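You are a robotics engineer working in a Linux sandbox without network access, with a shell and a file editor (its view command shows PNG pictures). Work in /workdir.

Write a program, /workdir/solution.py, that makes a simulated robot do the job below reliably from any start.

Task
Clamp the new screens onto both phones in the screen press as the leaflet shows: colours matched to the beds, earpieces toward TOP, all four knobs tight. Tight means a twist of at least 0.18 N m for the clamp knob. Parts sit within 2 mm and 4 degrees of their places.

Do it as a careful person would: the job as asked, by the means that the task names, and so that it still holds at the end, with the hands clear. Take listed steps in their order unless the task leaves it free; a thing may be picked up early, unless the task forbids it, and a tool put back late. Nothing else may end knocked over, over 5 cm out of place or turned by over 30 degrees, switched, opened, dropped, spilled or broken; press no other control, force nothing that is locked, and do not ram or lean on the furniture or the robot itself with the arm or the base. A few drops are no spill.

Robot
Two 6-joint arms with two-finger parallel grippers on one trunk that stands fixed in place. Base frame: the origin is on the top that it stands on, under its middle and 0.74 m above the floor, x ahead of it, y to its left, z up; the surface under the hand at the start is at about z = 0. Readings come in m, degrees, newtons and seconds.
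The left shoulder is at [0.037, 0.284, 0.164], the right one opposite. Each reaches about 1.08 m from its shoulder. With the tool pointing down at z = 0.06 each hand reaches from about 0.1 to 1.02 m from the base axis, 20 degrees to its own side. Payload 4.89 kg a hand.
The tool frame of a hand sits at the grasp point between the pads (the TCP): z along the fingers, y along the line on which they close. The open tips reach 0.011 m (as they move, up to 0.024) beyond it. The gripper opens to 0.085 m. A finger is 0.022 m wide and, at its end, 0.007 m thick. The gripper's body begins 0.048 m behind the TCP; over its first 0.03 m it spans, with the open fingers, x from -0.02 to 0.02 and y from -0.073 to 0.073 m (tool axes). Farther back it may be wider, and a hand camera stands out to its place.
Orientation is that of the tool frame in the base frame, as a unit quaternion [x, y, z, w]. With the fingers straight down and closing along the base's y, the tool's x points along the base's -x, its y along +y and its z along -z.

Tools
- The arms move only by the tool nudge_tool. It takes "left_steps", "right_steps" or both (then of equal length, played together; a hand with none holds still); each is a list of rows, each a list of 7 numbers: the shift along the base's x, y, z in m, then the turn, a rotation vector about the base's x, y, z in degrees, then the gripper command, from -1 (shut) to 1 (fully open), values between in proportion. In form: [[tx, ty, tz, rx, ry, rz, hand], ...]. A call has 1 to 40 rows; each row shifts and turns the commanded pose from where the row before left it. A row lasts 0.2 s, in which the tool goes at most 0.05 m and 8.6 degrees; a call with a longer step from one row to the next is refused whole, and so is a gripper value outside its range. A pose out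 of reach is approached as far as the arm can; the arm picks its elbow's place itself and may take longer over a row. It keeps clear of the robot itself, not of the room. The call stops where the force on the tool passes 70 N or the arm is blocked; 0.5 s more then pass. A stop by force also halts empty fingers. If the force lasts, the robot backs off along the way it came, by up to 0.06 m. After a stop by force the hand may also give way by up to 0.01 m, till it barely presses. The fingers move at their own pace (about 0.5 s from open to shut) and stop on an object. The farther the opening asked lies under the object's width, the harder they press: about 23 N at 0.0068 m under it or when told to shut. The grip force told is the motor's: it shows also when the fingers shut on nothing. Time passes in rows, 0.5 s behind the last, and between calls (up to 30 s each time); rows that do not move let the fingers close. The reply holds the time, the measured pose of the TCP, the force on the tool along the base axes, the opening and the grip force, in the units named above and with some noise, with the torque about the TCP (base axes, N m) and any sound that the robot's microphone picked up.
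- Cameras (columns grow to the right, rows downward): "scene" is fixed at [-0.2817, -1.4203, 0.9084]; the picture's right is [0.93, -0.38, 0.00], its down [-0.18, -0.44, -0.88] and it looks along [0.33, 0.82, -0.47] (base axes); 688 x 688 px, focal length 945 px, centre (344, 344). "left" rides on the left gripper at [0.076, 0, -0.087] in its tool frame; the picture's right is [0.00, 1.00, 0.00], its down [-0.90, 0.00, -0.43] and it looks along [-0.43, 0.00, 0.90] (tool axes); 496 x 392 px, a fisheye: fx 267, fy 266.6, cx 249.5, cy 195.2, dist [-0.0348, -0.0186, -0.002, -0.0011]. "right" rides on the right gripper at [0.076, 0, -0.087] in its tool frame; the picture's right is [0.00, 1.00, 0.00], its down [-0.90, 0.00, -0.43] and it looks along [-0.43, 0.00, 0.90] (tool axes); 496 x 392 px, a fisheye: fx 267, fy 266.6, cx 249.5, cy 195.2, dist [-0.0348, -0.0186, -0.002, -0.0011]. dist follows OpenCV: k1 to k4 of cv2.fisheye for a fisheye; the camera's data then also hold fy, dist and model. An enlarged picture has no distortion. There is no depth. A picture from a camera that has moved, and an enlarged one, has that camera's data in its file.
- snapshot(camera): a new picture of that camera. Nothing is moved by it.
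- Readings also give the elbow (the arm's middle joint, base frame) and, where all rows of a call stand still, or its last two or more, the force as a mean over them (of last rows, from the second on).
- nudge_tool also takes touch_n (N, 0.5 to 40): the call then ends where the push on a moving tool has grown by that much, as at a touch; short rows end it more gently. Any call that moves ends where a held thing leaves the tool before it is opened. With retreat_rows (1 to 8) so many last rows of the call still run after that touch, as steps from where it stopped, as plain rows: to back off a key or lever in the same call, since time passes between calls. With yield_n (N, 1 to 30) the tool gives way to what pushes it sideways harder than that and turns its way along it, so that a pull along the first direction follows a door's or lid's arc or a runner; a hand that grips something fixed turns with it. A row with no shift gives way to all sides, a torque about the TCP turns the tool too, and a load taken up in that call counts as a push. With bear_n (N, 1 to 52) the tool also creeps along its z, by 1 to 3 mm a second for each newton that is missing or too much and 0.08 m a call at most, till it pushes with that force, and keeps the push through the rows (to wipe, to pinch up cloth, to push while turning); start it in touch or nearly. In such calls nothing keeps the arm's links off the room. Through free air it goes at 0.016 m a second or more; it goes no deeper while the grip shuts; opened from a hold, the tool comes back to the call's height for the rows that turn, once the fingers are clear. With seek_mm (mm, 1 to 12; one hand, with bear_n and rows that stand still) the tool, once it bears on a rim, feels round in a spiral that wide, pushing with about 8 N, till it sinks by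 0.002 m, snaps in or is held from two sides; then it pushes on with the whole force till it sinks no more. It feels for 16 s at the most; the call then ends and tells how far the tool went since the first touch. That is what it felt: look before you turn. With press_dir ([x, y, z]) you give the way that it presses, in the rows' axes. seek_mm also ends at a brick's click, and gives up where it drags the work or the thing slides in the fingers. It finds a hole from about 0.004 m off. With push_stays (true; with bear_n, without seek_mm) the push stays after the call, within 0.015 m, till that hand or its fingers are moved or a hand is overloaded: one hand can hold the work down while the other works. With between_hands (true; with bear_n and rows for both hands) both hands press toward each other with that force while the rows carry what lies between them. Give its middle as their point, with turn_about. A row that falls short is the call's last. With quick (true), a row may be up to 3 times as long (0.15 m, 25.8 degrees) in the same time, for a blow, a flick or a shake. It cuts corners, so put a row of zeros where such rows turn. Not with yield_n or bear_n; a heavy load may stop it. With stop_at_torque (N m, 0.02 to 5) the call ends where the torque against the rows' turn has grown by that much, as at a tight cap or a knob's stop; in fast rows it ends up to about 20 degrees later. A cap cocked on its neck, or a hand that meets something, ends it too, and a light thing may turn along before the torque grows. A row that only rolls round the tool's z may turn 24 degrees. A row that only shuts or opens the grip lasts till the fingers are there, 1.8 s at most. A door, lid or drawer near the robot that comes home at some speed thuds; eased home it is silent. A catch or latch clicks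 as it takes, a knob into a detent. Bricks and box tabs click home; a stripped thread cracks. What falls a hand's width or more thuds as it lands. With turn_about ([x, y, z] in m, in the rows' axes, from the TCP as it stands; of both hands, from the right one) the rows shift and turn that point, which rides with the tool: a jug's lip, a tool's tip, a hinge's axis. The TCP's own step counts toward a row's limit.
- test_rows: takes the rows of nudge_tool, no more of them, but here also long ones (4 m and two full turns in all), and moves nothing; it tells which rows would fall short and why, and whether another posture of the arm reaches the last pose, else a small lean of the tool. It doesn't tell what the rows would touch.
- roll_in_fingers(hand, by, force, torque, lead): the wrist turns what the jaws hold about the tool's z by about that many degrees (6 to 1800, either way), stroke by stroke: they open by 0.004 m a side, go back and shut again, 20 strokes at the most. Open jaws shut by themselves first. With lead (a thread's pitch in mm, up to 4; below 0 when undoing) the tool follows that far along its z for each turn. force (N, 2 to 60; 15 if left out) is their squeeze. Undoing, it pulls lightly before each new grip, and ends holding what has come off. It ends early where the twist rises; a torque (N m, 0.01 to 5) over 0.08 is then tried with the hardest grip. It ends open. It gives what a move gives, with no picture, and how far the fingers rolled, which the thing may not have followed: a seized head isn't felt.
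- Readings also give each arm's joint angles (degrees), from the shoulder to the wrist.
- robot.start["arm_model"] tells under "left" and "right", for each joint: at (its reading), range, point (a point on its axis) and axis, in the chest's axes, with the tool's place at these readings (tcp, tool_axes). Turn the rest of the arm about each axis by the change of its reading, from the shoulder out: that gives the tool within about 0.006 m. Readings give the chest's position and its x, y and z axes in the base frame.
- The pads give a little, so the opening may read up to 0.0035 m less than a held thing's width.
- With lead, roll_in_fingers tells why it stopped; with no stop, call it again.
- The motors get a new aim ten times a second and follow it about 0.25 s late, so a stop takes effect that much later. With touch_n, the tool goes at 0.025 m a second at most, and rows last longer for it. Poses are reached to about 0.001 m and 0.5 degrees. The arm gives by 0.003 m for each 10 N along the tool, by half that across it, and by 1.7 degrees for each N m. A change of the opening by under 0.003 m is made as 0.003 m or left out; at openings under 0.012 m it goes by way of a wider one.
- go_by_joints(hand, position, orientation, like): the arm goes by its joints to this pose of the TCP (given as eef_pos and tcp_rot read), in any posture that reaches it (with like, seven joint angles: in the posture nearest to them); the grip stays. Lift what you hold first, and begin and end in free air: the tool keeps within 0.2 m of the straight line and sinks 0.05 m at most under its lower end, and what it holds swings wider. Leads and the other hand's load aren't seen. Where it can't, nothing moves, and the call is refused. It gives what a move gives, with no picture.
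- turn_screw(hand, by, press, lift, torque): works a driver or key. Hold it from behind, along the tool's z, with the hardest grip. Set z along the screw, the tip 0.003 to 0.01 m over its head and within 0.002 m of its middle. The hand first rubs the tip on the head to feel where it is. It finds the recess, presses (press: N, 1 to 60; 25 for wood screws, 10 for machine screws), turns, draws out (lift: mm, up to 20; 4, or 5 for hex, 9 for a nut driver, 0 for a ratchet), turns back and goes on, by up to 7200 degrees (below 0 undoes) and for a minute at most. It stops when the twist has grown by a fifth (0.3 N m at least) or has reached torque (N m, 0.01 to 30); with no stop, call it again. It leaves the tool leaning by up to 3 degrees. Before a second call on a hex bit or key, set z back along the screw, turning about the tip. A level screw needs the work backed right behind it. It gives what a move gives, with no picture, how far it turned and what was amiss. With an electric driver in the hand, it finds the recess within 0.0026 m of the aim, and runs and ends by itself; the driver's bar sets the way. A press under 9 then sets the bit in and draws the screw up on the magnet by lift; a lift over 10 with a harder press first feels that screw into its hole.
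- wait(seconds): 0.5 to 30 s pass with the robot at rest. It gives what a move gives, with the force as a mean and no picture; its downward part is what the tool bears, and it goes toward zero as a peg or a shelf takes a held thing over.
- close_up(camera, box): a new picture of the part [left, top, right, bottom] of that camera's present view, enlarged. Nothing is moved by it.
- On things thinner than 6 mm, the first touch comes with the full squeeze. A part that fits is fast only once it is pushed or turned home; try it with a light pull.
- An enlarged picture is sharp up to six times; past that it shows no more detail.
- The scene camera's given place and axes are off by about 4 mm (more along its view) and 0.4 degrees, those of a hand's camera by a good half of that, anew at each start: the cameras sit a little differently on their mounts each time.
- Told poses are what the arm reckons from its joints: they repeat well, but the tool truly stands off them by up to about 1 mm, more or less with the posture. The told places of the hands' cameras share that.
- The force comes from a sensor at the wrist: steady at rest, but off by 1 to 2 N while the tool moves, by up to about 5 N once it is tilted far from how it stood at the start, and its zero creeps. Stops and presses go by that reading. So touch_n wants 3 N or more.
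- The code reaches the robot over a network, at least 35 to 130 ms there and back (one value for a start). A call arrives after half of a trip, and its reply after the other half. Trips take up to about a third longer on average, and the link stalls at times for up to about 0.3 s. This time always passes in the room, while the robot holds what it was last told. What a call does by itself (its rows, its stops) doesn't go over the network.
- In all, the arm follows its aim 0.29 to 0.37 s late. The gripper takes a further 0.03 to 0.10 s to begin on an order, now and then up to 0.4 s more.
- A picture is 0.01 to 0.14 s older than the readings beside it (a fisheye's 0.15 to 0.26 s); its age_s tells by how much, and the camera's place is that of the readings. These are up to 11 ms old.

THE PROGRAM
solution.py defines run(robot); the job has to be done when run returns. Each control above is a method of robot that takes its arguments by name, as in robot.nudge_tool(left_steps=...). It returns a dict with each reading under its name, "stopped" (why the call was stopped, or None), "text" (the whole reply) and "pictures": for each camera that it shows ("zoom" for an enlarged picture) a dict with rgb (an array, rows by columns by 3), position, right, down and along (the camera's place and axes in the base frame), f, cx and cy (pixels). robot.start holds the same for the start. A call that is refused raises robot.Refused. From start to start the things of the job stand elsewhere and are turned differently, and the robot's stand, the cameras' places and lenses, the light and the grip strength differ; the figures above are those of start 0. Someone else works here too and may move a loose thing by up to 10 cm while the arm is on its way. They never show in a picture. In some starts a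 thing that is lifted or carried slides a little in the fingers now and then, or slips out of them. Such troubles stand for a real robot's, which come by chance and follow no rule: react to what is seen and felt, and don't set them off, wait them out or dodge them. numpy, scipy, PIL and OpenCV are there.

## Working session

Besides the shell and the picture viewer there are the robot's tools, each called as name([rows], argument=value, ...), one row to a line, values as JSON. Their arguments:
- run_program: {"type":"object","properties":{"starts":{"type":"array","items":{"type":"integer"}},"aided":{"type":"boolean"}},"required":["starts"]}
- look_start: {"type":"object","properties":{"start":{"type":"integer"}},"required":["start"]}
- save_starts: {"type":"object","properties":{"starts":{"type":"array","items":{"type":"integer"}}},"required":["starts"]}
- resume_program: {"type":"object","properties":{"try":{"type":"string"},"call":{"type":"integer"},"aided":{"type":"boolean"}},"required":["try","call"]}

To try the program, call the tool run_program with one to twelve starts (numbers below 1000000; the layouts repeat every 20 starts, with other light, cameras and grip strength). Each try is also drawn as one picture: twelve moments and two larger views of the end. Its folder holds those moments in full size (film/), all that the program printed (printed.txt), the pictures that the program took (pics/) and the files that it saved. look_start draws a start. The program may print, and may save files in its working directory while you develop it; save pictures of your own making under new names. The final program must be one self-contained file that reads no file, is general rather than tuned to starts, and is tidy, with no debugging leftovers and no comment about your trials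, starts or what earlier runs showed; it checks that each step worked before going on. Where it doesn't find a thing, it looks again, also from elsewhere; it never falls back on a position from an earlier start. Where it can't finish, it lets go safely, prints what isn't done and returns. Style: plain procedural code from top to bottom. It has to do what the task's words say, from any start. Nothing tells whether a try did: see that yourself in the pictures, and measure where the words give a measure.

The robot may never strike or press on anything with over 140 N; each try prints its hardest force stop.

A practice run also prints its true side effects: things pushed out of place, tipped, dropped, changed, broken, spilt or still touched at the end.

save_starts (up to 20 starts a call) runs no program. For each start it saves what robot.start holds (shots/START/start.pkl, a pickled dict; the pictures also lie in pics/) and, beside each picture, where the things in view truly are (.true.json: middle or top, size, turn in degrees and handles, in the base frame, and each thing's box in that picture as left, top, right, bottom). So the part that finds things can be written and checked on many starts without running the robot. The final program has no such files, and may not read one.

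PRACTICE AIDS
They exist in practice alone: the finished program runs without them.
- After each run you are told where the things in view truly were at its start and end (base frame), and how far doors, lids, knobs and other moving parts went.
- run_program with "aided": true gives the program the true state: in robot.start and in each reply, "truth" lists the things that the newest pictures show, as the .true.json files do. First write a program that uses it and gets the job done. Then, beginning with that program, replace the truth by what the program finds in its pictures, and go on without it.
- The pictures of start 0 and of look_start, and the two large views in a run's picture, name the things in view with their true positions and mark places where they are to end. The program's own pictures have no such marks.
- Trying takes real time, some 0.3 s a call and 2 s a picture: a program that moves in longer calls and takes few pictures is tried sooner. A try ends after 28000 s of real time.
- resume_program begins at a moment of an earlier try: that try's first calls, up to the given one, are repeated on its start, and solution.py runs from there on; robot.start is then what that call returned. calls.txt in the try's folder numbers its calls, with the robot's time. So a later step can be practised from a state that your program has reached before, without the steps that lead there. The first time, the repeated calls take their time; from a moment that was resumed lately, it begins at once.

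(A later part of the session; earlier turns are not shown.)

```bash
cd /workdir; ls; ls dev dev/src; wc -l dev/src/*.py solution.py; cat dev/src/10_head.py dev/src/20_move.py
```

```text
__pycache__
dev
pics
runs
shots
solution.py
start0
dev:
build.sh
bundle.py
core.py
dbg.py
drawlay.py
exp1.py
geo.py
layouts.pkl
lib0.py
m1.py
m2.py
mont.py
o2.py
off.py
ortho.py
rooms.pkl
rooms.py
src
t1.py
t10.py
t2.py
t3.py
t4.py
t5.py
t6.py
t7.py
t8.py
t9.py
tri.py

dev/src:
10_head.py
20_move.py
30_vision.py
40_find.py
50_survey.py
60_job.py
   113 dev/src/10_head.py
   244 dev/src/20_move.py
   158 dev/src/30_vision.py
   134 dev/src/40_find.py
   102 dev/src/50_survey.py
   344 dev/src/60_job.py
  1156 solution.py
  2251 total
"""Clamp the new screens onto both phones in the screen press.

The hand cameras find the press, the parts and what is in the way. The parts are then stacked in
the leaflet's order: bodies, screens, pads, plates, bars, knobs. Each is measured where it lies,
in the fingers and in its place. Last, the knobs are run down and tightened in turn.

Poses are 4 x 4 matrices in the base frame. A thing's frame lies in the middle of its top face,
with x toward the earpiece. The frame of the press lies on the table, with x toward TOP.
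"""
from itertools import product

import cv2
import numpy as np
from numpy.linalg import inv, norm
from scipy.fft import fft2, ifft2, next_fast_len
from scipy.ndimage import gaussian_filter1d, maximum_filter
from scipy.optimize import least_squares
from scipy.spatial.distance import cdist
from scipy.spatial.transform import Rotation

# The robot.
HANDS = ("left", "right")
SIDE = {"left": 1, "right": -1}
OTHER = {"left": "right", "right": "left"}
SHOULDER_Z, UPPER_ARM, FOREARM = 0.164, 0.425, 0.392
WRIST_ASIDE, WRIST_OUT, WRIST_BACK = 0.134, 0.1, 0.242
FULL_OPEN = 0.085
DOWN = np.diag([-1.0, 1.0, -1.0, 1.0])

# The parts in the leaflet's order (length, width, thickness), and the press.
SIZE = {"body": (0.124, 0.057, 0.008), "screen": (0.124, 0.057, 0.003),
        "pad": (0.124, 0.057, 0.004), "plate": (0.124, 0.057, 0.006),
        "bar": (0.190, 0.016, 0.010), "knob": (0.028, 0.028, 0.020)}
SLABS = ("body", "screen", "pad", "plate")
KNOB_RIM = 0.0125
REST_Z = 0.011
PRESS_SIZE = (0.202, 0.194, 0.012)
BED_Y, BED_Z = 0.046, 0.016
PINS, PIN_TOP = ((0.0654, 0.015), (0.044, 0.032)), 0.0355
STUD_X, STUD_TOP = 0.084, 0.062
LEAFLET_WIDTH, LEAFLET_LENGTH, LEAFLET_SLOPE = 0.42, 0.30, 62
THREAD, PITCH = 0.0055, 1.0

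# Handling: how far below a thing's top the finger tips grip it, how much wider than it they open,
# from how far back the hand looks at it and how far the hand lifts it.
GRIP_DEPTH = {"body": 0.0095, "screen": 0.0045, "pad": 0.0055, "plate": 0.0075, "bar": 0.008, "knob": 0.015}
PLAY, LOOK_BACK, LIFT = 0.012, 0.07, 0.035
KNOB_GRIP_Z, TORQUE, PROOF_TORQUE = 0.056, 0.35, 0.27

# The latest readings and what has been found out so far.
NOW = {}


# ---------------------------------------------------------------- geometry

def wrap(angle):
    return (angle + 180) % 360 - 180


def frame(x=0.0, y=0.0, z=0.0, yaw=0.0, pitch=0.0, roll=0.0):
    pose = np.eye(4)
    pose[:3, :3] = Rotation.from_euler("ZYX", [yaw, pitch, roll], degrees=True).as_matrix()
    pose[:3, 3] = x, y, z
    return pose


def small(change):
    """A pose from a shift in mm and a rotation vector in degrees."""
    pose = np.eye(4)
    pose[:3, :3] = Rotation.from_rotvec(change[3:6], degrees=True).as_matrix()
    pose[:3, 3] = np.asarray(change[:3]) / 1000
    return pose


def apply(pose, points):
    return np.asarray(points) @ pose[:3, :3].T + pose[:3, 3]


def angles(pose):
    return Rotation.from_matrix(pose[:3, :3]).as_euler("ZYX", degrees=True)


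def raised(pose, height):
    pose = pose.copy()
    pose[2, 3] += height
    return pose


def backed(pose, distance):
    """A tool's pose, drawn back along its fingers."""
    return pose @ frame(z=-distance)


def between(start, end, share):
    change = inv(start) @ end
    turn = Rotation.from_matrix(change[:3, :3]).as_rotvec(degrees=True)
    return start @ small(share * np.r_[1000 * change[:3, 3], turn])


def apart(a, b):
    """The level distance between two poses."""
    return norm(a[:2, 3] - b[:2, 3])


def gap(a, b):
    """The distance and the angle between two poses."""
    change = inv(a) @ b
    return norm(change[:3, 3]), np.degrees(Rotation.from_matrix(change[:3, :3]).magnitude())


def corners(pose, length, width):
    return apply(pose, [(a * length / 2, b * width / 2, 0) for a, b in product((-1, 0, 1), repeat=2)])


# ---------------------------------------------------------------- moving an arm

def note(reply):
    NOW.update({name: reading for name, reading in reply.items() if name.startswith((*HANDS, "stopped"))})
    return reply


def tool(hand):
    pose = frame(*NOW[hand + "_eef_pos"])
    pose[:3, :3] = Rotation.from_quat(NOW[hand + "_tcp_rot"]).as_matrix()
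    return pose


def rows_for(hand, path):
    """One row for each pose of a path that begins at the pose last commanded."""
    poses = np.array([NOW["aim"][hand], *path])
    turns = Rotation.from_matrix(poses[1:, :3, :3] @ poses[:-1, :3, :3].transpose(0, 2, 1)).as_rotvec(degrees=True)
    command = 2 * NOW["opening"][hand] / FULL_OPEN - 1
    return np.c_[np.diff(poses[:, :3, 3], axis=0), turns, np.full(len(path), command)].tolist()


def move(robot, hand, path, **options):
    """Follows a path and comes to rest. Tells whether the tool got to its end."""
    path = [*path, path[-1], path[-1]]
    for first in range(0, len(path), 40):
        part = path[first:first + 40]
        reply = note(robot.nudge_tool(**{hand + "_steps": rows_for(hand, part)}, **options))
        distance, angle = gap(part[-1], tool(hand))
        if reply["stopped"] or distance > 0.004 or angle > 3 or "bear_n" in options:
            NOW["aim"][hand] = tool(hand)
            return False
        NOW["aim"][hand] = part[-1]
    return True


def line(start, end, step=0.02):
    """The poses along a straight line, without its start."""
    distance, angle = gap(start, end)
    return [between(start, end, share) for share in np.linspace(0, 1, int(max(distance / step, angle / 7)) + 2)[1:]]


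def slide(robot, hand, goal, step=0.02, **options):
    return move(robot, hand, line(NOW["aim"][hand], goal, step), **options)


def settle(robot, hand, goal):
    """Goes to a pose nearby and takes out what the arm lacks of it."""
    arrived = slide(robot, hand, goal, 0.01)
    for _ in range(4):
        if arrived and (apart(goal, tool(hand)) > 0.0003 or gap(goal, tool(hand))[1] > 0.3):
            arrived = slide(robot, hand, NOW["aim"][hand] @ inv(tool(hand)) @ between(tool(hand), goal, 0.7))
    return arrived


def set_opening(robot, hand, opening):
    NOW["opening"][hand] = opening
    move(robot, hand, [NOW["aim"][hand]])


def in_reach(robot, hand, *paths):
    """Asks the robot whether the arm can follow these paths, one after the other."""
    stride = sum(map(len, paths)) // (40 - len(paths)) + 1
    rows = rows_for(hand, [pose for path in paths for pose in path[::-stride][::-1]])
    if norm(np.array(rows)[:, 3:6], axis=1).sum() > 700:
        return False
    return "every row is in reach" in robot.test_rows(**{hand + "_steps": rows})["text"]


# ---------------------------------------------------------------- the room that an arm takes

def to_polar(hand, pose):
    """A tool's pose as the arm has it: swing, the wrist's reach and height, twist, pitch and roll."""
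    wrist = backed(pose, WRIST_BACK)[:3, 3]
    x, y = wrist[:2] - NOW["base"][hand]
    out = np.sqrt(max(x * x + y * y - WRIST_ASIDE ** 2, 0))
    swing = np.degrees(np.arctan2(y, x) + SIDE[hand] * np.arctan2(WRIST_ASIDE, out))
    yaw, pitch, roll = angles(pose @ DOWN)
    return np.array([swing, out, wrist[2], wrap(yaw - swing), pitch, roll])


def from_polar(hand, polar):
    swing, out, height, twist, pitch, roll = polar
    wrist = frame(*NOW["base"][hand], 0, swing) @ frame(out, -SIDE[hand] * WRIST_ASIDE, height, twist, pitch, roll)
    return backed(wrist @ DOWN, -WRIST_BACK)


def arc(hand, start, end, step=0.02):
    """The poses along a curve round the arm's base, on which the wrist doesn't wind up."""
    first, last = to_polar(hand, start), to_polar(hand, end)
    swing, out, height, twist, pitch, roll = last - first
    length = norm([np.radians(swing) * (max(first[1], last[1]) + 0.05), out, height]) + 0.004 * np.hypot(pitch, roll)
    count = int(max(length / step, norm([swing + twist, pitch, roll]) / 7)) + 1
    return [from_polar(hand, polar) for polar in np.linspace(first, last, count + 1)[1:-1]] + [end]


def placed_spheres(pose, spheres):
    return np.c_[apply(pose, spheres[:, :3]), spheres[:, 3:]]


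def arm_spheres(hand, pose):
    """Spheres (x, y, z, radius) that fill the arm from its foot on; None where its joints can't do it."""
    swing, out, height = to_polar(hand, pose)[:3]
    plane = frame(*NOW["base"][hand], SHOULDER_Z, swing)
    axes = (inv(plane) @ pose)[:3, :3]
    ahead = np.cross(axes[:, 2], (0, 1, 0))
    ahead /= norm(ahead)
    joint = np.array([out, 0, height - SHOULDER_Z]) - WRIST_OUT * ahead
    span = norm(joint)
    if not (out > 0 and 0.145 < span < UPPER_ARM + FOREARM - 0.003 and ahead @ axes[:, 0] < 0.965):
        return None
    lift = np.arctan2(joint[2], joint[0]) + np.arccos((span ** 2 + UPPER_ARM ** 2 - FOREARM ** 2) / (2 * span * UPPER_ARM))
    elbow, aside = UPPER_ARM * np.array([np.cos(lift), 0, np.sin(lift)]), np.array([0, -SIDE[hand] * WRIST_ASIDE, 0])
    spheres = [(0, 0, -SHOULDER_Z, 0.076)] + [(0, 0, z, 0.06) for z in np.linspace(-0.12, 0, 4)]
    spheres += [(*centre, 0.055) for centre in np.linspace(aside, elbow + aside, 7)]
    spheres += [(*elbow - 0.1 * aside, 0.06), (*joint - 0.1 * aside, 0.045), (*joint + aside, 0.05)]
    spheres += [(*centre, 0.045) for centre in np.linspace(elbow, joint, 7)[1:-1]]
    return placed_spheres(plane, np.array(spheres))


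def finger_reach(opening):
    """How far the finger tips stand out beyond the tool's frame."""
    return np.interp(opening, (0.016, 0.028, 0.04, 0.057, 0.066, 0.085), (0.0241, 0.0236, 0.0226, 0.0195, 0.0174, 0.011))


def hand_spheres(opening):
    """Spheres that fill the fingers, the gripper and its camera, in the tool's frame.
    The last column is the distance that the robot keeps between them and its own arms."""
    tip, y = finger_reach(opening), opening / 2
    finger = [(x, y + 0.0035, tip - back, 0.0035) for x in (-0.0075, 0.0075) for back in (0.0035, 0.011, 0.019)]
    finger += [(0, y + 0.011, tip - 0.042, 0.014), (0, y + 0.011, -0.06, 0.02)]
    body = [(0, 0, -back, 0.04) for back in (0.095, 0.13, 0.17, 0.21, 0.255)] + [(0.076, 0, -0.1, 0.022)]
    spheres = np.vstack([finger, np.array(finger) * (1, -1, 1, 1), body])
    return np.c_[spheres, np.full(len(spheres), 0.025)]


def load_spheres(kind, grip):
    """Spheres that fill the gripper and a thing that has this pose in it."""
    length, width, thickness = SIZE[kind]
    xs, ys = (np.linspace(0.005 - size / 2, size / 2 - 0.005, int(size / 0.015) + 1) for size in (length, width))
    spheres = np.array([(x, y, 0.005 - thickness, 0.006, 0) for x in xs for y in ys])
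    return np.vstack([hand_spheres(width), placed_spheres(grip, spheres)])


def block(top, length, width, depth, rounding=0.0):
    """An obstacle: a box under a pose, grown all round by rounding."""
    return inv(top @ frame(z=-depth / 2)), np.array([length, width, depth]) / 2, rounding


def obstacles(but=None):
    things = [thing for thing in NOW["loose"] + NOW["placed"] if thing is not but]
    return NOW["room"] + [block(thing["pose"], *SIZE[thing["kind"]]) for thing in things]


def is_free(hand, path, spheres, blocks, margin):
    """Whether the arm and these spheres on its tool keep off the obstacles and the robot itself."""
    whole = []
    for pose in path:
        arm, end = arm_spheres(hand, pose), placed_spheres(pose, spheres)
        if arm is None:
            return False
        near = np.vstack([arm[:12], NOW["parked"][OTHER[hand]]])
        if (cdist(end[:, :3], near[:, :3]) < end[:, 3:].sum(1, keepdims=True) + near[:, 3]).any():
            return False
        whole += [arm[8:], end[:, :4]]
    whole = np.vstack(whole)
    return all((norm(np.maximum(np.abs(apply(inverse, whole[:, :3])) - half, 0), axis=1)
                > whole[:, 3] + rounding + margin).all() for inverse, half, rounding in blocks)


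def routes(hand, start, end, spheres, blocks):
    """The free ways from one pose to another, the low and short ones first."""
    middle = (to_polar(hand, start) + to_polar(hand, end)) / 2
    level = max(start[2, 3], end[2, 3])
    ways = [(start, middle, end)]
    for height, (out, up) in product((0, 0.04, 0.1, 0.2), ((0, 0), (-0.08, 0), (0.08, 0), (0, 0.15), (-0.16, 0.05))):
        first, last = (raised(pose, min(level + height - pose[2, 3], 0.06 + height)) for pose in (start, end))
        middle = (to_polar(hand, first) + to_polar(hand, last)) / 2 + (0, out, up, 0, 0, 0)
        ways.append((first, middle, last))
    for first, middle, last in ways:
        via = from_polar(hand, middle)
        path = line(start, first) + arc(hand, first, via) + arc(hand, via, last) + line(last, end)
        away = [pose for pose in path if min(gap(pose, start)[0], gap(pose, end)[0]) > 0.025]
        if is_free(hand, away + [end], spheres, blocks, 0) and (not away or is_free(hand, away, spheres, blocks, 0.008)):
            yield path


def travel(robot, hand, goal, spheres=None):
    """Takes the tool to a pose by a free way. Tells whether it got there."""
    spheres = hand_spheres(NOW["opening"][hand]) if spheres is None else spheres
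    for path in routes(hand, NOW["aim"][hand], goal, spheres, obstacles()):
        if in_reach(robot, hand, path):
            return move(robot, hand, path)
    return False


def stations(hand):
    """The poses from ready to parked. The upper arm stands upright in each, clear of the walls."""
    return [from_polar(hand, (swing * SIDE[hand], WRIST_OUT + FOREARM * np.sin(elbow),
                              SHOULDER_Z + UPPER_ARM + FOREARM * np.cos(elbow), 0, 0, 0))
            for swing, elbow in zip((-35, -45, -60), np.radians((90, 60, 26)))]


def pass_through(robot, hand, poses):
    path = [pose for start, end in zip([NOW["aim"][hand], *poses], poses) for pose in arc(hand, start, end, 0.04)]
    if not move(robot, hand, path):
        raise RuntimeError(f"the {hand} arm is held up")


def use(robot, hand):
    """Only one arm works at a time: parks the other one, high above the table, and readies this one."""
    working = NOW["working"]
    if working == hand:
        return
    if working:
        if not travel(robot, working, stations(working)[0]):
            raise RuntimeError(f"the {working} arm finds no way up")
        pass_through(robot, working, stations(working)[1:])
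    NOW["working"] = hand
    if hand:
        pass_through(robot, hand, stations(hand)[1::-1])


# ---------------------------------------------------------------- taking pictures

def camera_pose(picture):
    pose = frame(*picture["position"])
    pose[:3, :3] = Rotation.from_matrix(np.c_[picture["right"], picture["down"], picture["along"]]).as_matrix()
    return pose


def look(robot, hand, points):
    """An enlarged picture of some points, with the pose of its camera."""
    lens, mount = NOW["lens"][hand], NOW["mount"][hand]
    pixels = project(dict(lens, pose=tool(hand) @ mount), points)
    size = np.array(lens["rgb"].shape[1::-1])
    low = np.clip(pixels.min(0) - 6, 0, size - 40)
    high = np.clip(pixels.max(0) + 6, low + 30, size)
    picture = note(robot.close_up(camera=hand, box=[int(side) for side in (*low, *high)]))["pictures"]["zoom"]
    pose = camera_pose(picture)
    pose[:3, 3] = tool(hand)[:3, 3] - pose[:3, :3] @ inv(mount)[:3, 3]
    return dict(rgb=picture["rgb"].astype(np.float32), f=picture["f"], cx=picture["cx"], cy=picture["cy"],
                pose=pose @ NOW["correction"][hand])
```

```bash
cd /workdir; cat dev/src/30_vision.py dev/src/40_find.py
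```

```text
# ---------------------------------------------------------------- outlines in pictures

def rectangle(length, width, corner, x=0.0, y=0.0, z=0.0, spacing=0.003):
    """An outline: rows of a point and its outward normal."""
    rows = []
    for s in (-1, 1):
        for t in np.linspace(-1, 1, int((length - 2 * corner) / spacing) + 2):
            rows.append((x + t * (length / 2 - corner), y + s * width / 2, z, 0, s, 0))
        for t in np.linspace(-1, 1, int((width - 2 * corner) / spacing * 1.5) + 2):
            rows.append((x + s * length / 2, y + t * (width / 2 - corner), z, s, 0, 0))
    return np.array(rows, float)


def circle(radius, x=0.0, count=22):
    turns = np.arange(count) * 2 * np.pi / count
    return np.array([(x + radius * np.cos(a), radius * np.sin(a), 0, np.cos(a), np.sin(a), 0) for a in turns])


def outline(kind, eye=(0, 0, 1)):
    """The edges on a thing's top face. Of a knob, the eye sees the lower edge of the near side instead."""
    if kind == "beds":
        return np.vstack([rectangle(*size, 0.006, y=side * BED_Y, spacing=0.005)
                          for side in (-1, 1) for size in ((0.112, 0.048), (0.088, 0.034))])
    if kind == "knob":
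        edges = circle(0.0137, count=44)
        toward = np.array(eye[:2]) - edges[:, :2]
        near = (toward * edges[:, 3:5]).sum(1) > 0
        edges[near, :2] += toward[near] * KNOB_RIM / (eye[2] + KNOB_RIM)
        return edges
    if kind == "bar":
        return np.vstack([rectangle(0.1892, 0.0152, 0.001, spacing=0.004),
                          circle(0.004, -STUD_X), circle(0.004, STUD_X)])
    edges = [rectangle(0.124, 0.057, 0.009)]
    if kind == "body":
        edges += [rectangle(0.009, 0.038, 0.002, -0.0495), rectangle(0.058, 0.038, 0.002, -0.010),
                  rectangle(0.1167, 0.0498, 0.008, spacing=0.006), rectangle(0.1183, 0.0512, 0.008, spacing=0.006)]
    if kind == "screen":
        edges += [rectangle(0.009, 0.013, 0.0015, 0.0425, -0.0185, spacing=0.001)]
    return np.vstack(edges)


def project(view, points):
    """The pixels of points in the base frame, for a plain lens or a fisheye."""
    local = apply(inv(view["pose"]), points)
    x, y, z = local[..., 0], local[..., 1], local[..., 2]
    if "dist" in view:
        aside = np.hypot(x, y) + 1e-12
        angle = np.minimum(np.arctan2(aside, z), 1.4)
        scale = angle * np.polyval([*view["dist"][::-1], 1], angle ** 2) / aside
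    else:
        scale = 1 / np.maximum(z, 1e-3)
    return np.stack([view["cx"] + view["f"] * scale * x, view["cy"] + view["f"] * scale * y], -1)


def sample(image, pixels):
    """The colours at these pixels; NaN outside the picture."""
    return cv2.remap(image, pixels.astype(np.float32), None, cv2.INTER_LINEAR, borderValue=(np.nan,) * 3)


def flatten(view, middle, half, step):
    """The picture as it lies on a square of a plane: the image, the frame of its first cell and the step."""
    ticks = np.arange(next_fast_len(int(2 * half / step))) * step
    x, y = np.meshgrid(ticks, ticks)
    plane = middle @ frame(-half, -half)
    blur = max(0.5, 0.4 * step * view["f"] / gap(view["pose"], middle)[0])
    pixels = project(view, apply(plane, np.stack([x, y, 0 * x], -1)))
    return sample(cv2.GaussianBlur(view["rgb"], (0, 0), blur), pixels), plane, step


def patch(view, pose, x, y, length, width):
    """The colours on a rectangle in a thing's frame, one to a row."""
    xs, ys = np.meshgrid(x + np.linspace(-0.5, 0.5, 9) * length, y + np.linspace(-0.5, 0.5, 9) * width)
    return sample(view["rgb"], project(view, apply(pose, np.stack([xs, ys, 0 * xs], -1)))).reshape(-1, 3)


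def search(flat, edges, yaws, least):
    """The places in a flattened picture where an outline follows its edges: (score, pose), best first."""
    image, plane, step = flat
    dy, dx = np.gradient(image, axis=(0, 1))
    xx, yy, xy = (dx * dx).sum(2), (dy * dy).sum(2), (dx * dy).sum(2)
    field = np.nan_to_num(np.dstack([xx - yy, 2 * xy]) / (xx + yy + 25)[..., None])
    spectrum = fft2(cv2.GaussianBlur(field, (0, 0), 0.8) @ np.array([1, 1j], np.complex64))
    scores = []
    for yaw in yaws:
        cells = np.rint(apply(frame(yaw=yaw), edges[:, :3]) / step).astype(int)
        heading = np.arctan2(edges[:, 4], edges[:, 3]) + np.radians(yaw)
        template = np.zeros_like(spectrum)
        np.add.at(template, (cells[:, 1], cells[:, 0]), np.exp(2j * heading) / len(edges))
        scores.append(ifft2(spectrum * fft2(template).conj()).real)
    best, turn = np.max(scores, 0), np.argmax(scores, 0)
    peaks = np.argwhere((best >= least) & (best == maximum_filter(best, int(0.02 / step))))
    found = [(best[row, column], plane @ frame(column * step, row * step, 0, yaws[turn[row, column]]))
             for row, column in peaks]
    return sorted(found, key=lambda place: -place[0])


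def find_edges(view, pose, edges, reach):
    """For each point of an outline: whether an edge lies within reach, its pixel, its normal in mm a pixel."""
    points, normals = apply(pose, edges[:, :3]), edges[:, 3:] @ pose[:3, :3].T
    pixels = project(view, points)
    across = (project(view, points + 1e-4 * normals) - pixels) / 1e-4
    along = project(view, points + 1e-4 * np.cross(pose[:3, 2], normals)) - pixels
    normal = np.c_[along[:, 1], -along[:, 0]] / norm(along, axis=1)[:, None]
    scale = np.abs((across * normal).sum(1)) + 1e-6
    step = 0.125 / np.median(scale)
    count = int(reach / step) + 8
    offsets = np.arange(-count - 24, count + 25) * step
    profile = sample(view["rgb"], pixels[:, None] + across[:, None] * offsets[:, None])
    slope = np.nan_to_num(norm(gaussian_filter1d(profile, 7, axis=1, order=1), axis=2))[:, 24:-24]
    offsets = offsets[24:-24]
    crest = (slope[:, 1:-1] > slope[:, :-2]) & (slope[:, 1:-1] >= slope[:, 2:]) & (slope[:, :-2] * slope[:, 2:] > 0)
    merit = slope[:, 1:-1] * crest * (1 - 0.7 * (offsets[1:-1] / offsets[-1]) ** 2)
    good = merit.max(1) / (step * scale) > 3
    return good, pixels + across * offsets[1:-1][merit.argmax(1), None], 1000 * normal / scale[:, None]


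def adjust(model, edges, slack, reaches):
    """Fits an outline to pictures. model turns a vector, of which slack gives the likely size, into
    the outline's pose and the views. Gives the vector and the share of the outline that was seen."""
    values = np.zeros(len(slack))
    for reach in reaches:
        pose, views = model(values)
        found = [find_edges(view, pose, edges, reach) for view in views]

        def misfit(values):
            pose, views = model(values)
            return np.concatenate([((project(view, apply(pose, edges[:, :3])) - pixels) * normal).sum(1)[good]
                                   for view, (good, pixels, normal) in zip(views, found)])

        def cost(values):
            miss = misfit(values) / (250 * reach)
            return np.r_[np.sign(miss) * np.sqrt(np.log1p(miss ** 2)) * 0.4, values / slack]

        values = least_squares(cost, values, x_scale=slack, max_nfev=15).x
    shown = [np.isfinite(sample(view["rgb"], project(view, apply(pose, edges[None, :, :3])))).mean() for view in views]
    return values, np.sum(np.abs(misfit(values)) < 500 * reaches[-1]) / len(edges) / np.maximum(shown, 0.5).sum()


def fit(view, pose, edges, slack, reaches):
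    """A pose made to fit one picture, and the share of the outline that was seen."""
    change, share = adjust(lambda change: (pose @ small(change), [view]), edges, np.array(slack, float), reaches)
    return pose @ small(change), share



def measure(view, kind, planes, yaws, slack):
    """The pose of a thing that lies near the middle of one of some planes; or None."""
    edges = outline(kind, (inv(planes[0]) @ view["pose"])[:3, 3])
    places = []
    for plane in planes:
        found = search(flatten(view, plane, SIZE[kind][0] / 2 + 0.03, 0.0015), edges, yaws, 0.25)
        places += [(score, pose) for score, pose in found if gap(pose, plane)[0] < 0.025][:1]
    fits = [fit(view, pose, edges, slack, (0.003, 0.0015, 0.001))
            for _, pose in sorted(places, key=lambda place: -place[0])[:4]]
    pose, share = max(fits, key=lambda fitted: fitted[1], default=(None, 0))
    return pose if share > 0.6 else None


# ---------------------------------------------------------------- telling things apart

RED, GREEN, BLUE = (1, -1, 0), (-1, 2, -1), (-1, 0, 1)
YELLOW, COOL = (1, 1, -2), (-2, 1, 1)


def tint(colours, hue, percentile=50):
    """How far some colours lean toward a hue, whatever their brightness."""
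    return np.percentile(colours @ np.array(hue) / (colours.sum(-1) + 10), percentile)


def identify_slab(view, pose):
    """Which of the phone-sized parts lies at a pose, turned so that x points to its earpiece; or None."""
    face, middle = patch(view, pose, 0, 0, 0.11, 0.045), patch(view, pose, -0.01, 0, 0.04, 0.03)
    if tint(face, RED, 15) > 0.14:
        return dict(kind="pad", colour=None, pose=pose)
    if not abs(tint(middle, COOL)) < 0.22:
        return None
    for turned in (pose, pose @ frame(yaw=180)):
        blue_strip = tint(patch(view, turned, -0.0495, 0, 0.012, 0.03), BLUE, 75) - tint(middle, BLUE)
        yellow_strip = tint(patch(view, turned, 0.017, 0, 0.01, 0.03), YELLOW, 85) - tint(middle, YELLOW)
        if blue_strip > 0.06 and yellow_strip > 0.1:
            rim = np.median([patch(view, turned, -0.01, side * 0.022, 0.05, 0.001) for side in (-1, 1)])
            return dict(kind="body", colour="white" if rim > 1.1 * np.median(middle) else "black", pose=turned)
        label, beside = (tint(patch(view, turned, 0.0425, y, 0.007, 0.01), GREEN, 60) for y in (-0.0185, 0.0185))
        if label > 0.1 and label - beside > 0.1:
            ends = min(np.median(patch(view, turned, x, 0, 0.004, 0.036)) for x in (-0.057, 0.057))
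            white = ends > max(110, 1.6 * np.percentile(patch(view, turned, 0, 0, 0.09, 0.04).mean(1), 10))
            return dict(kind="screen", colour="white" if white else "black", pose=turned)
    dark, light = np.percentile(face.mean(1), (5, 95))
    if dark > max(90, 0.5 * light) and abs(tint(face, COOL)) < 0.13:
        return dict(kind="plate", colour=None, pose=pose)
    return None


def identify_bar(view, pose):
    face = patch(view, pose, 0, 0, 0.15, 0.006)
    sides = [tint(patch(view, pose, 0, y, 0.15, 0.004), YELLOW) for y in (-0.02, 0.02)]
    if tint(face, YELLOW, 25) > max(0.2, max(sides) + 0.1) and tint(face, RED) < 0.15:
        return dict(kind="bar", colour=None, pose=pose)
    return None


def identify_knob(view, pose):
    top = patch(view, pose, 0, 0, 0.016, 0.016)
    around = sample(view["rgb"], project(view, apply(pose, circle(0.021)[None, :, :3])))[0]
    grey = abs(tint(top, COOL)) < 0.13 and np.median(top) < 1.15 * np.median(around)
    if grey and tint(around, COOL, 30) - tint(top, COOL) > 0.08:
        return dict(kind="knob", colour=None, pose=pose)
    return None


def identify(view, kind, pose):
    """What lies at a pose that has this kind's shape; or None."""
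    return {"knob": identify_knob, "bar": identify_bar}.get(kind, identify_slab)(view, pose)


def detect(view, kind, middle, half, step):
    """The things of this kind's shape whose tops lie near a plane, best first."""
    if kind == "knob":
        shape, yaws, least = circle(0.0137), [0], 0.45
    elif kind == "bar":
        shape, yaws, least = rectangle(0.19, 0.016, 0.001), range(0, 180, 3), 0.6
    else:
        shape, yaws, least = outline("pad"), range(0, 180, 4), 0.6
    things = []
    for score, pose in search(flatten(view, middle, half, step), shape, yaws, least):
        if all(apart(pose, thing["pose"]) > 0.4 * SIZE[kind][0] for thing in things):
            thing = identify(view, kind, pose)
            if thing:
                things.append(dict(thing, score=score))
    return things


def vote(sightings):
    """One thing for each cluster of sightings, as most of them have it; the best attested first."""
    things = []
    for best in sorted(sightings, key=lambda seen: -seen["score"]):
        near = [seen for seen in sightings if apart(seen["pose"], best["pose"]) < 0.015]
        alike = [seen for seen in near if (seen["kind"], seen["colour"]) == (best["kind"], best["colour"])]
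        things.append(dict(best, votes=sum(seen["score"] ** 4 for seen in alike)))
    kept = []
    for thing in sorted(things, key=lambda thing: -thing["votes"]):
        if all(apart(thing["pose"], other["pose"]) > 0.027 for other in kept):
            kept.append(thing)
    return kept


def find_things(views):
    """The loose things on the table in some survey pictures."""
    sightings = []
    for view in views:
        for kind, top, step in (("pad", 0.016, 0.003), ("bar", 0.01, 0.003), ("knob", 0.02, 0.002)):
            sightings += detect(view, kind, raised(view["aim"], top), 0.36, step)
    return vote(sightings)


def find_beds(views):
    """The rough pose of the press's beds, but for which end is TOP; or None."""
    found = [place for view in views for place in
             search(flatten(view, raised(view["aim"], BED_Z), 0.36, 0.003), outline("beds"), range(-90, 90, 4), 0.7)]
    return max(found, key=lambda place: place[0])[1] if found else None


def find_mat(views):
    """Where the bare green mat shows: a mask, the frame of its first cell and the step."""
    mat = 0
    for view in views:
        image, plane, step = flatten(view, frame(0.35, 0.05), 0.8, 0.004)
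        green = (image @ np.array(GREEN) > 0.14 * image.sum(2)) & (image.mean(2) > 45)
        mat = mat | cv2.morphologyEx(green.astype(np.uint8), cv2.MORPH_OPEN, np.ones((4, 4)))
    return mat, plane, step


def find_room(mat, plane, step):
    """From the mat's outline: the x of the back wall, the y of the left wall and the leaflet's foot."""
    back, left = plane[:2, 3] + step * np.array([np.flatnonzero(mat.sum(axis) > 0.15 / step)[-1] for axis in (0, 1)])
    foot = rectangle(0.1, LEAFLET_WIDTH, 0.002, x=0.05, spacing=0.002)
    foot = np.vstack([foot[foot[:, 3] < 0][::4], foot[(foot[:, 3] == 0) & (foot[:, 0] < 0.06)]])
    found = search((255 * mat[..., None].astype(np.float32), plane, step), foot, range(-20, 21), 0.5)
    return back, left, next((pose for _, pose in found if back - 0.4 < pose[0, 3] < back - 0.1), None)



def read_beds(view, beds):
    """The pose of the beds with x toward their TOP mark, and the side on which the white bed lies."""
    def unevenness(end):
        return sum(patch(view, beds, end * 0.0505, side * BED_Y, 0.005, 0.016).mean(1).std() for side in (-1, 1))

    if unevenness(-1) > unevenness(1):
        beds = beds @ frame(yaw=180)
    return beds, max((-1, 1), key=lambda side: np.median(patch(view, beds, 0, side * BED_Y, 0.08, 0.028)))
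```

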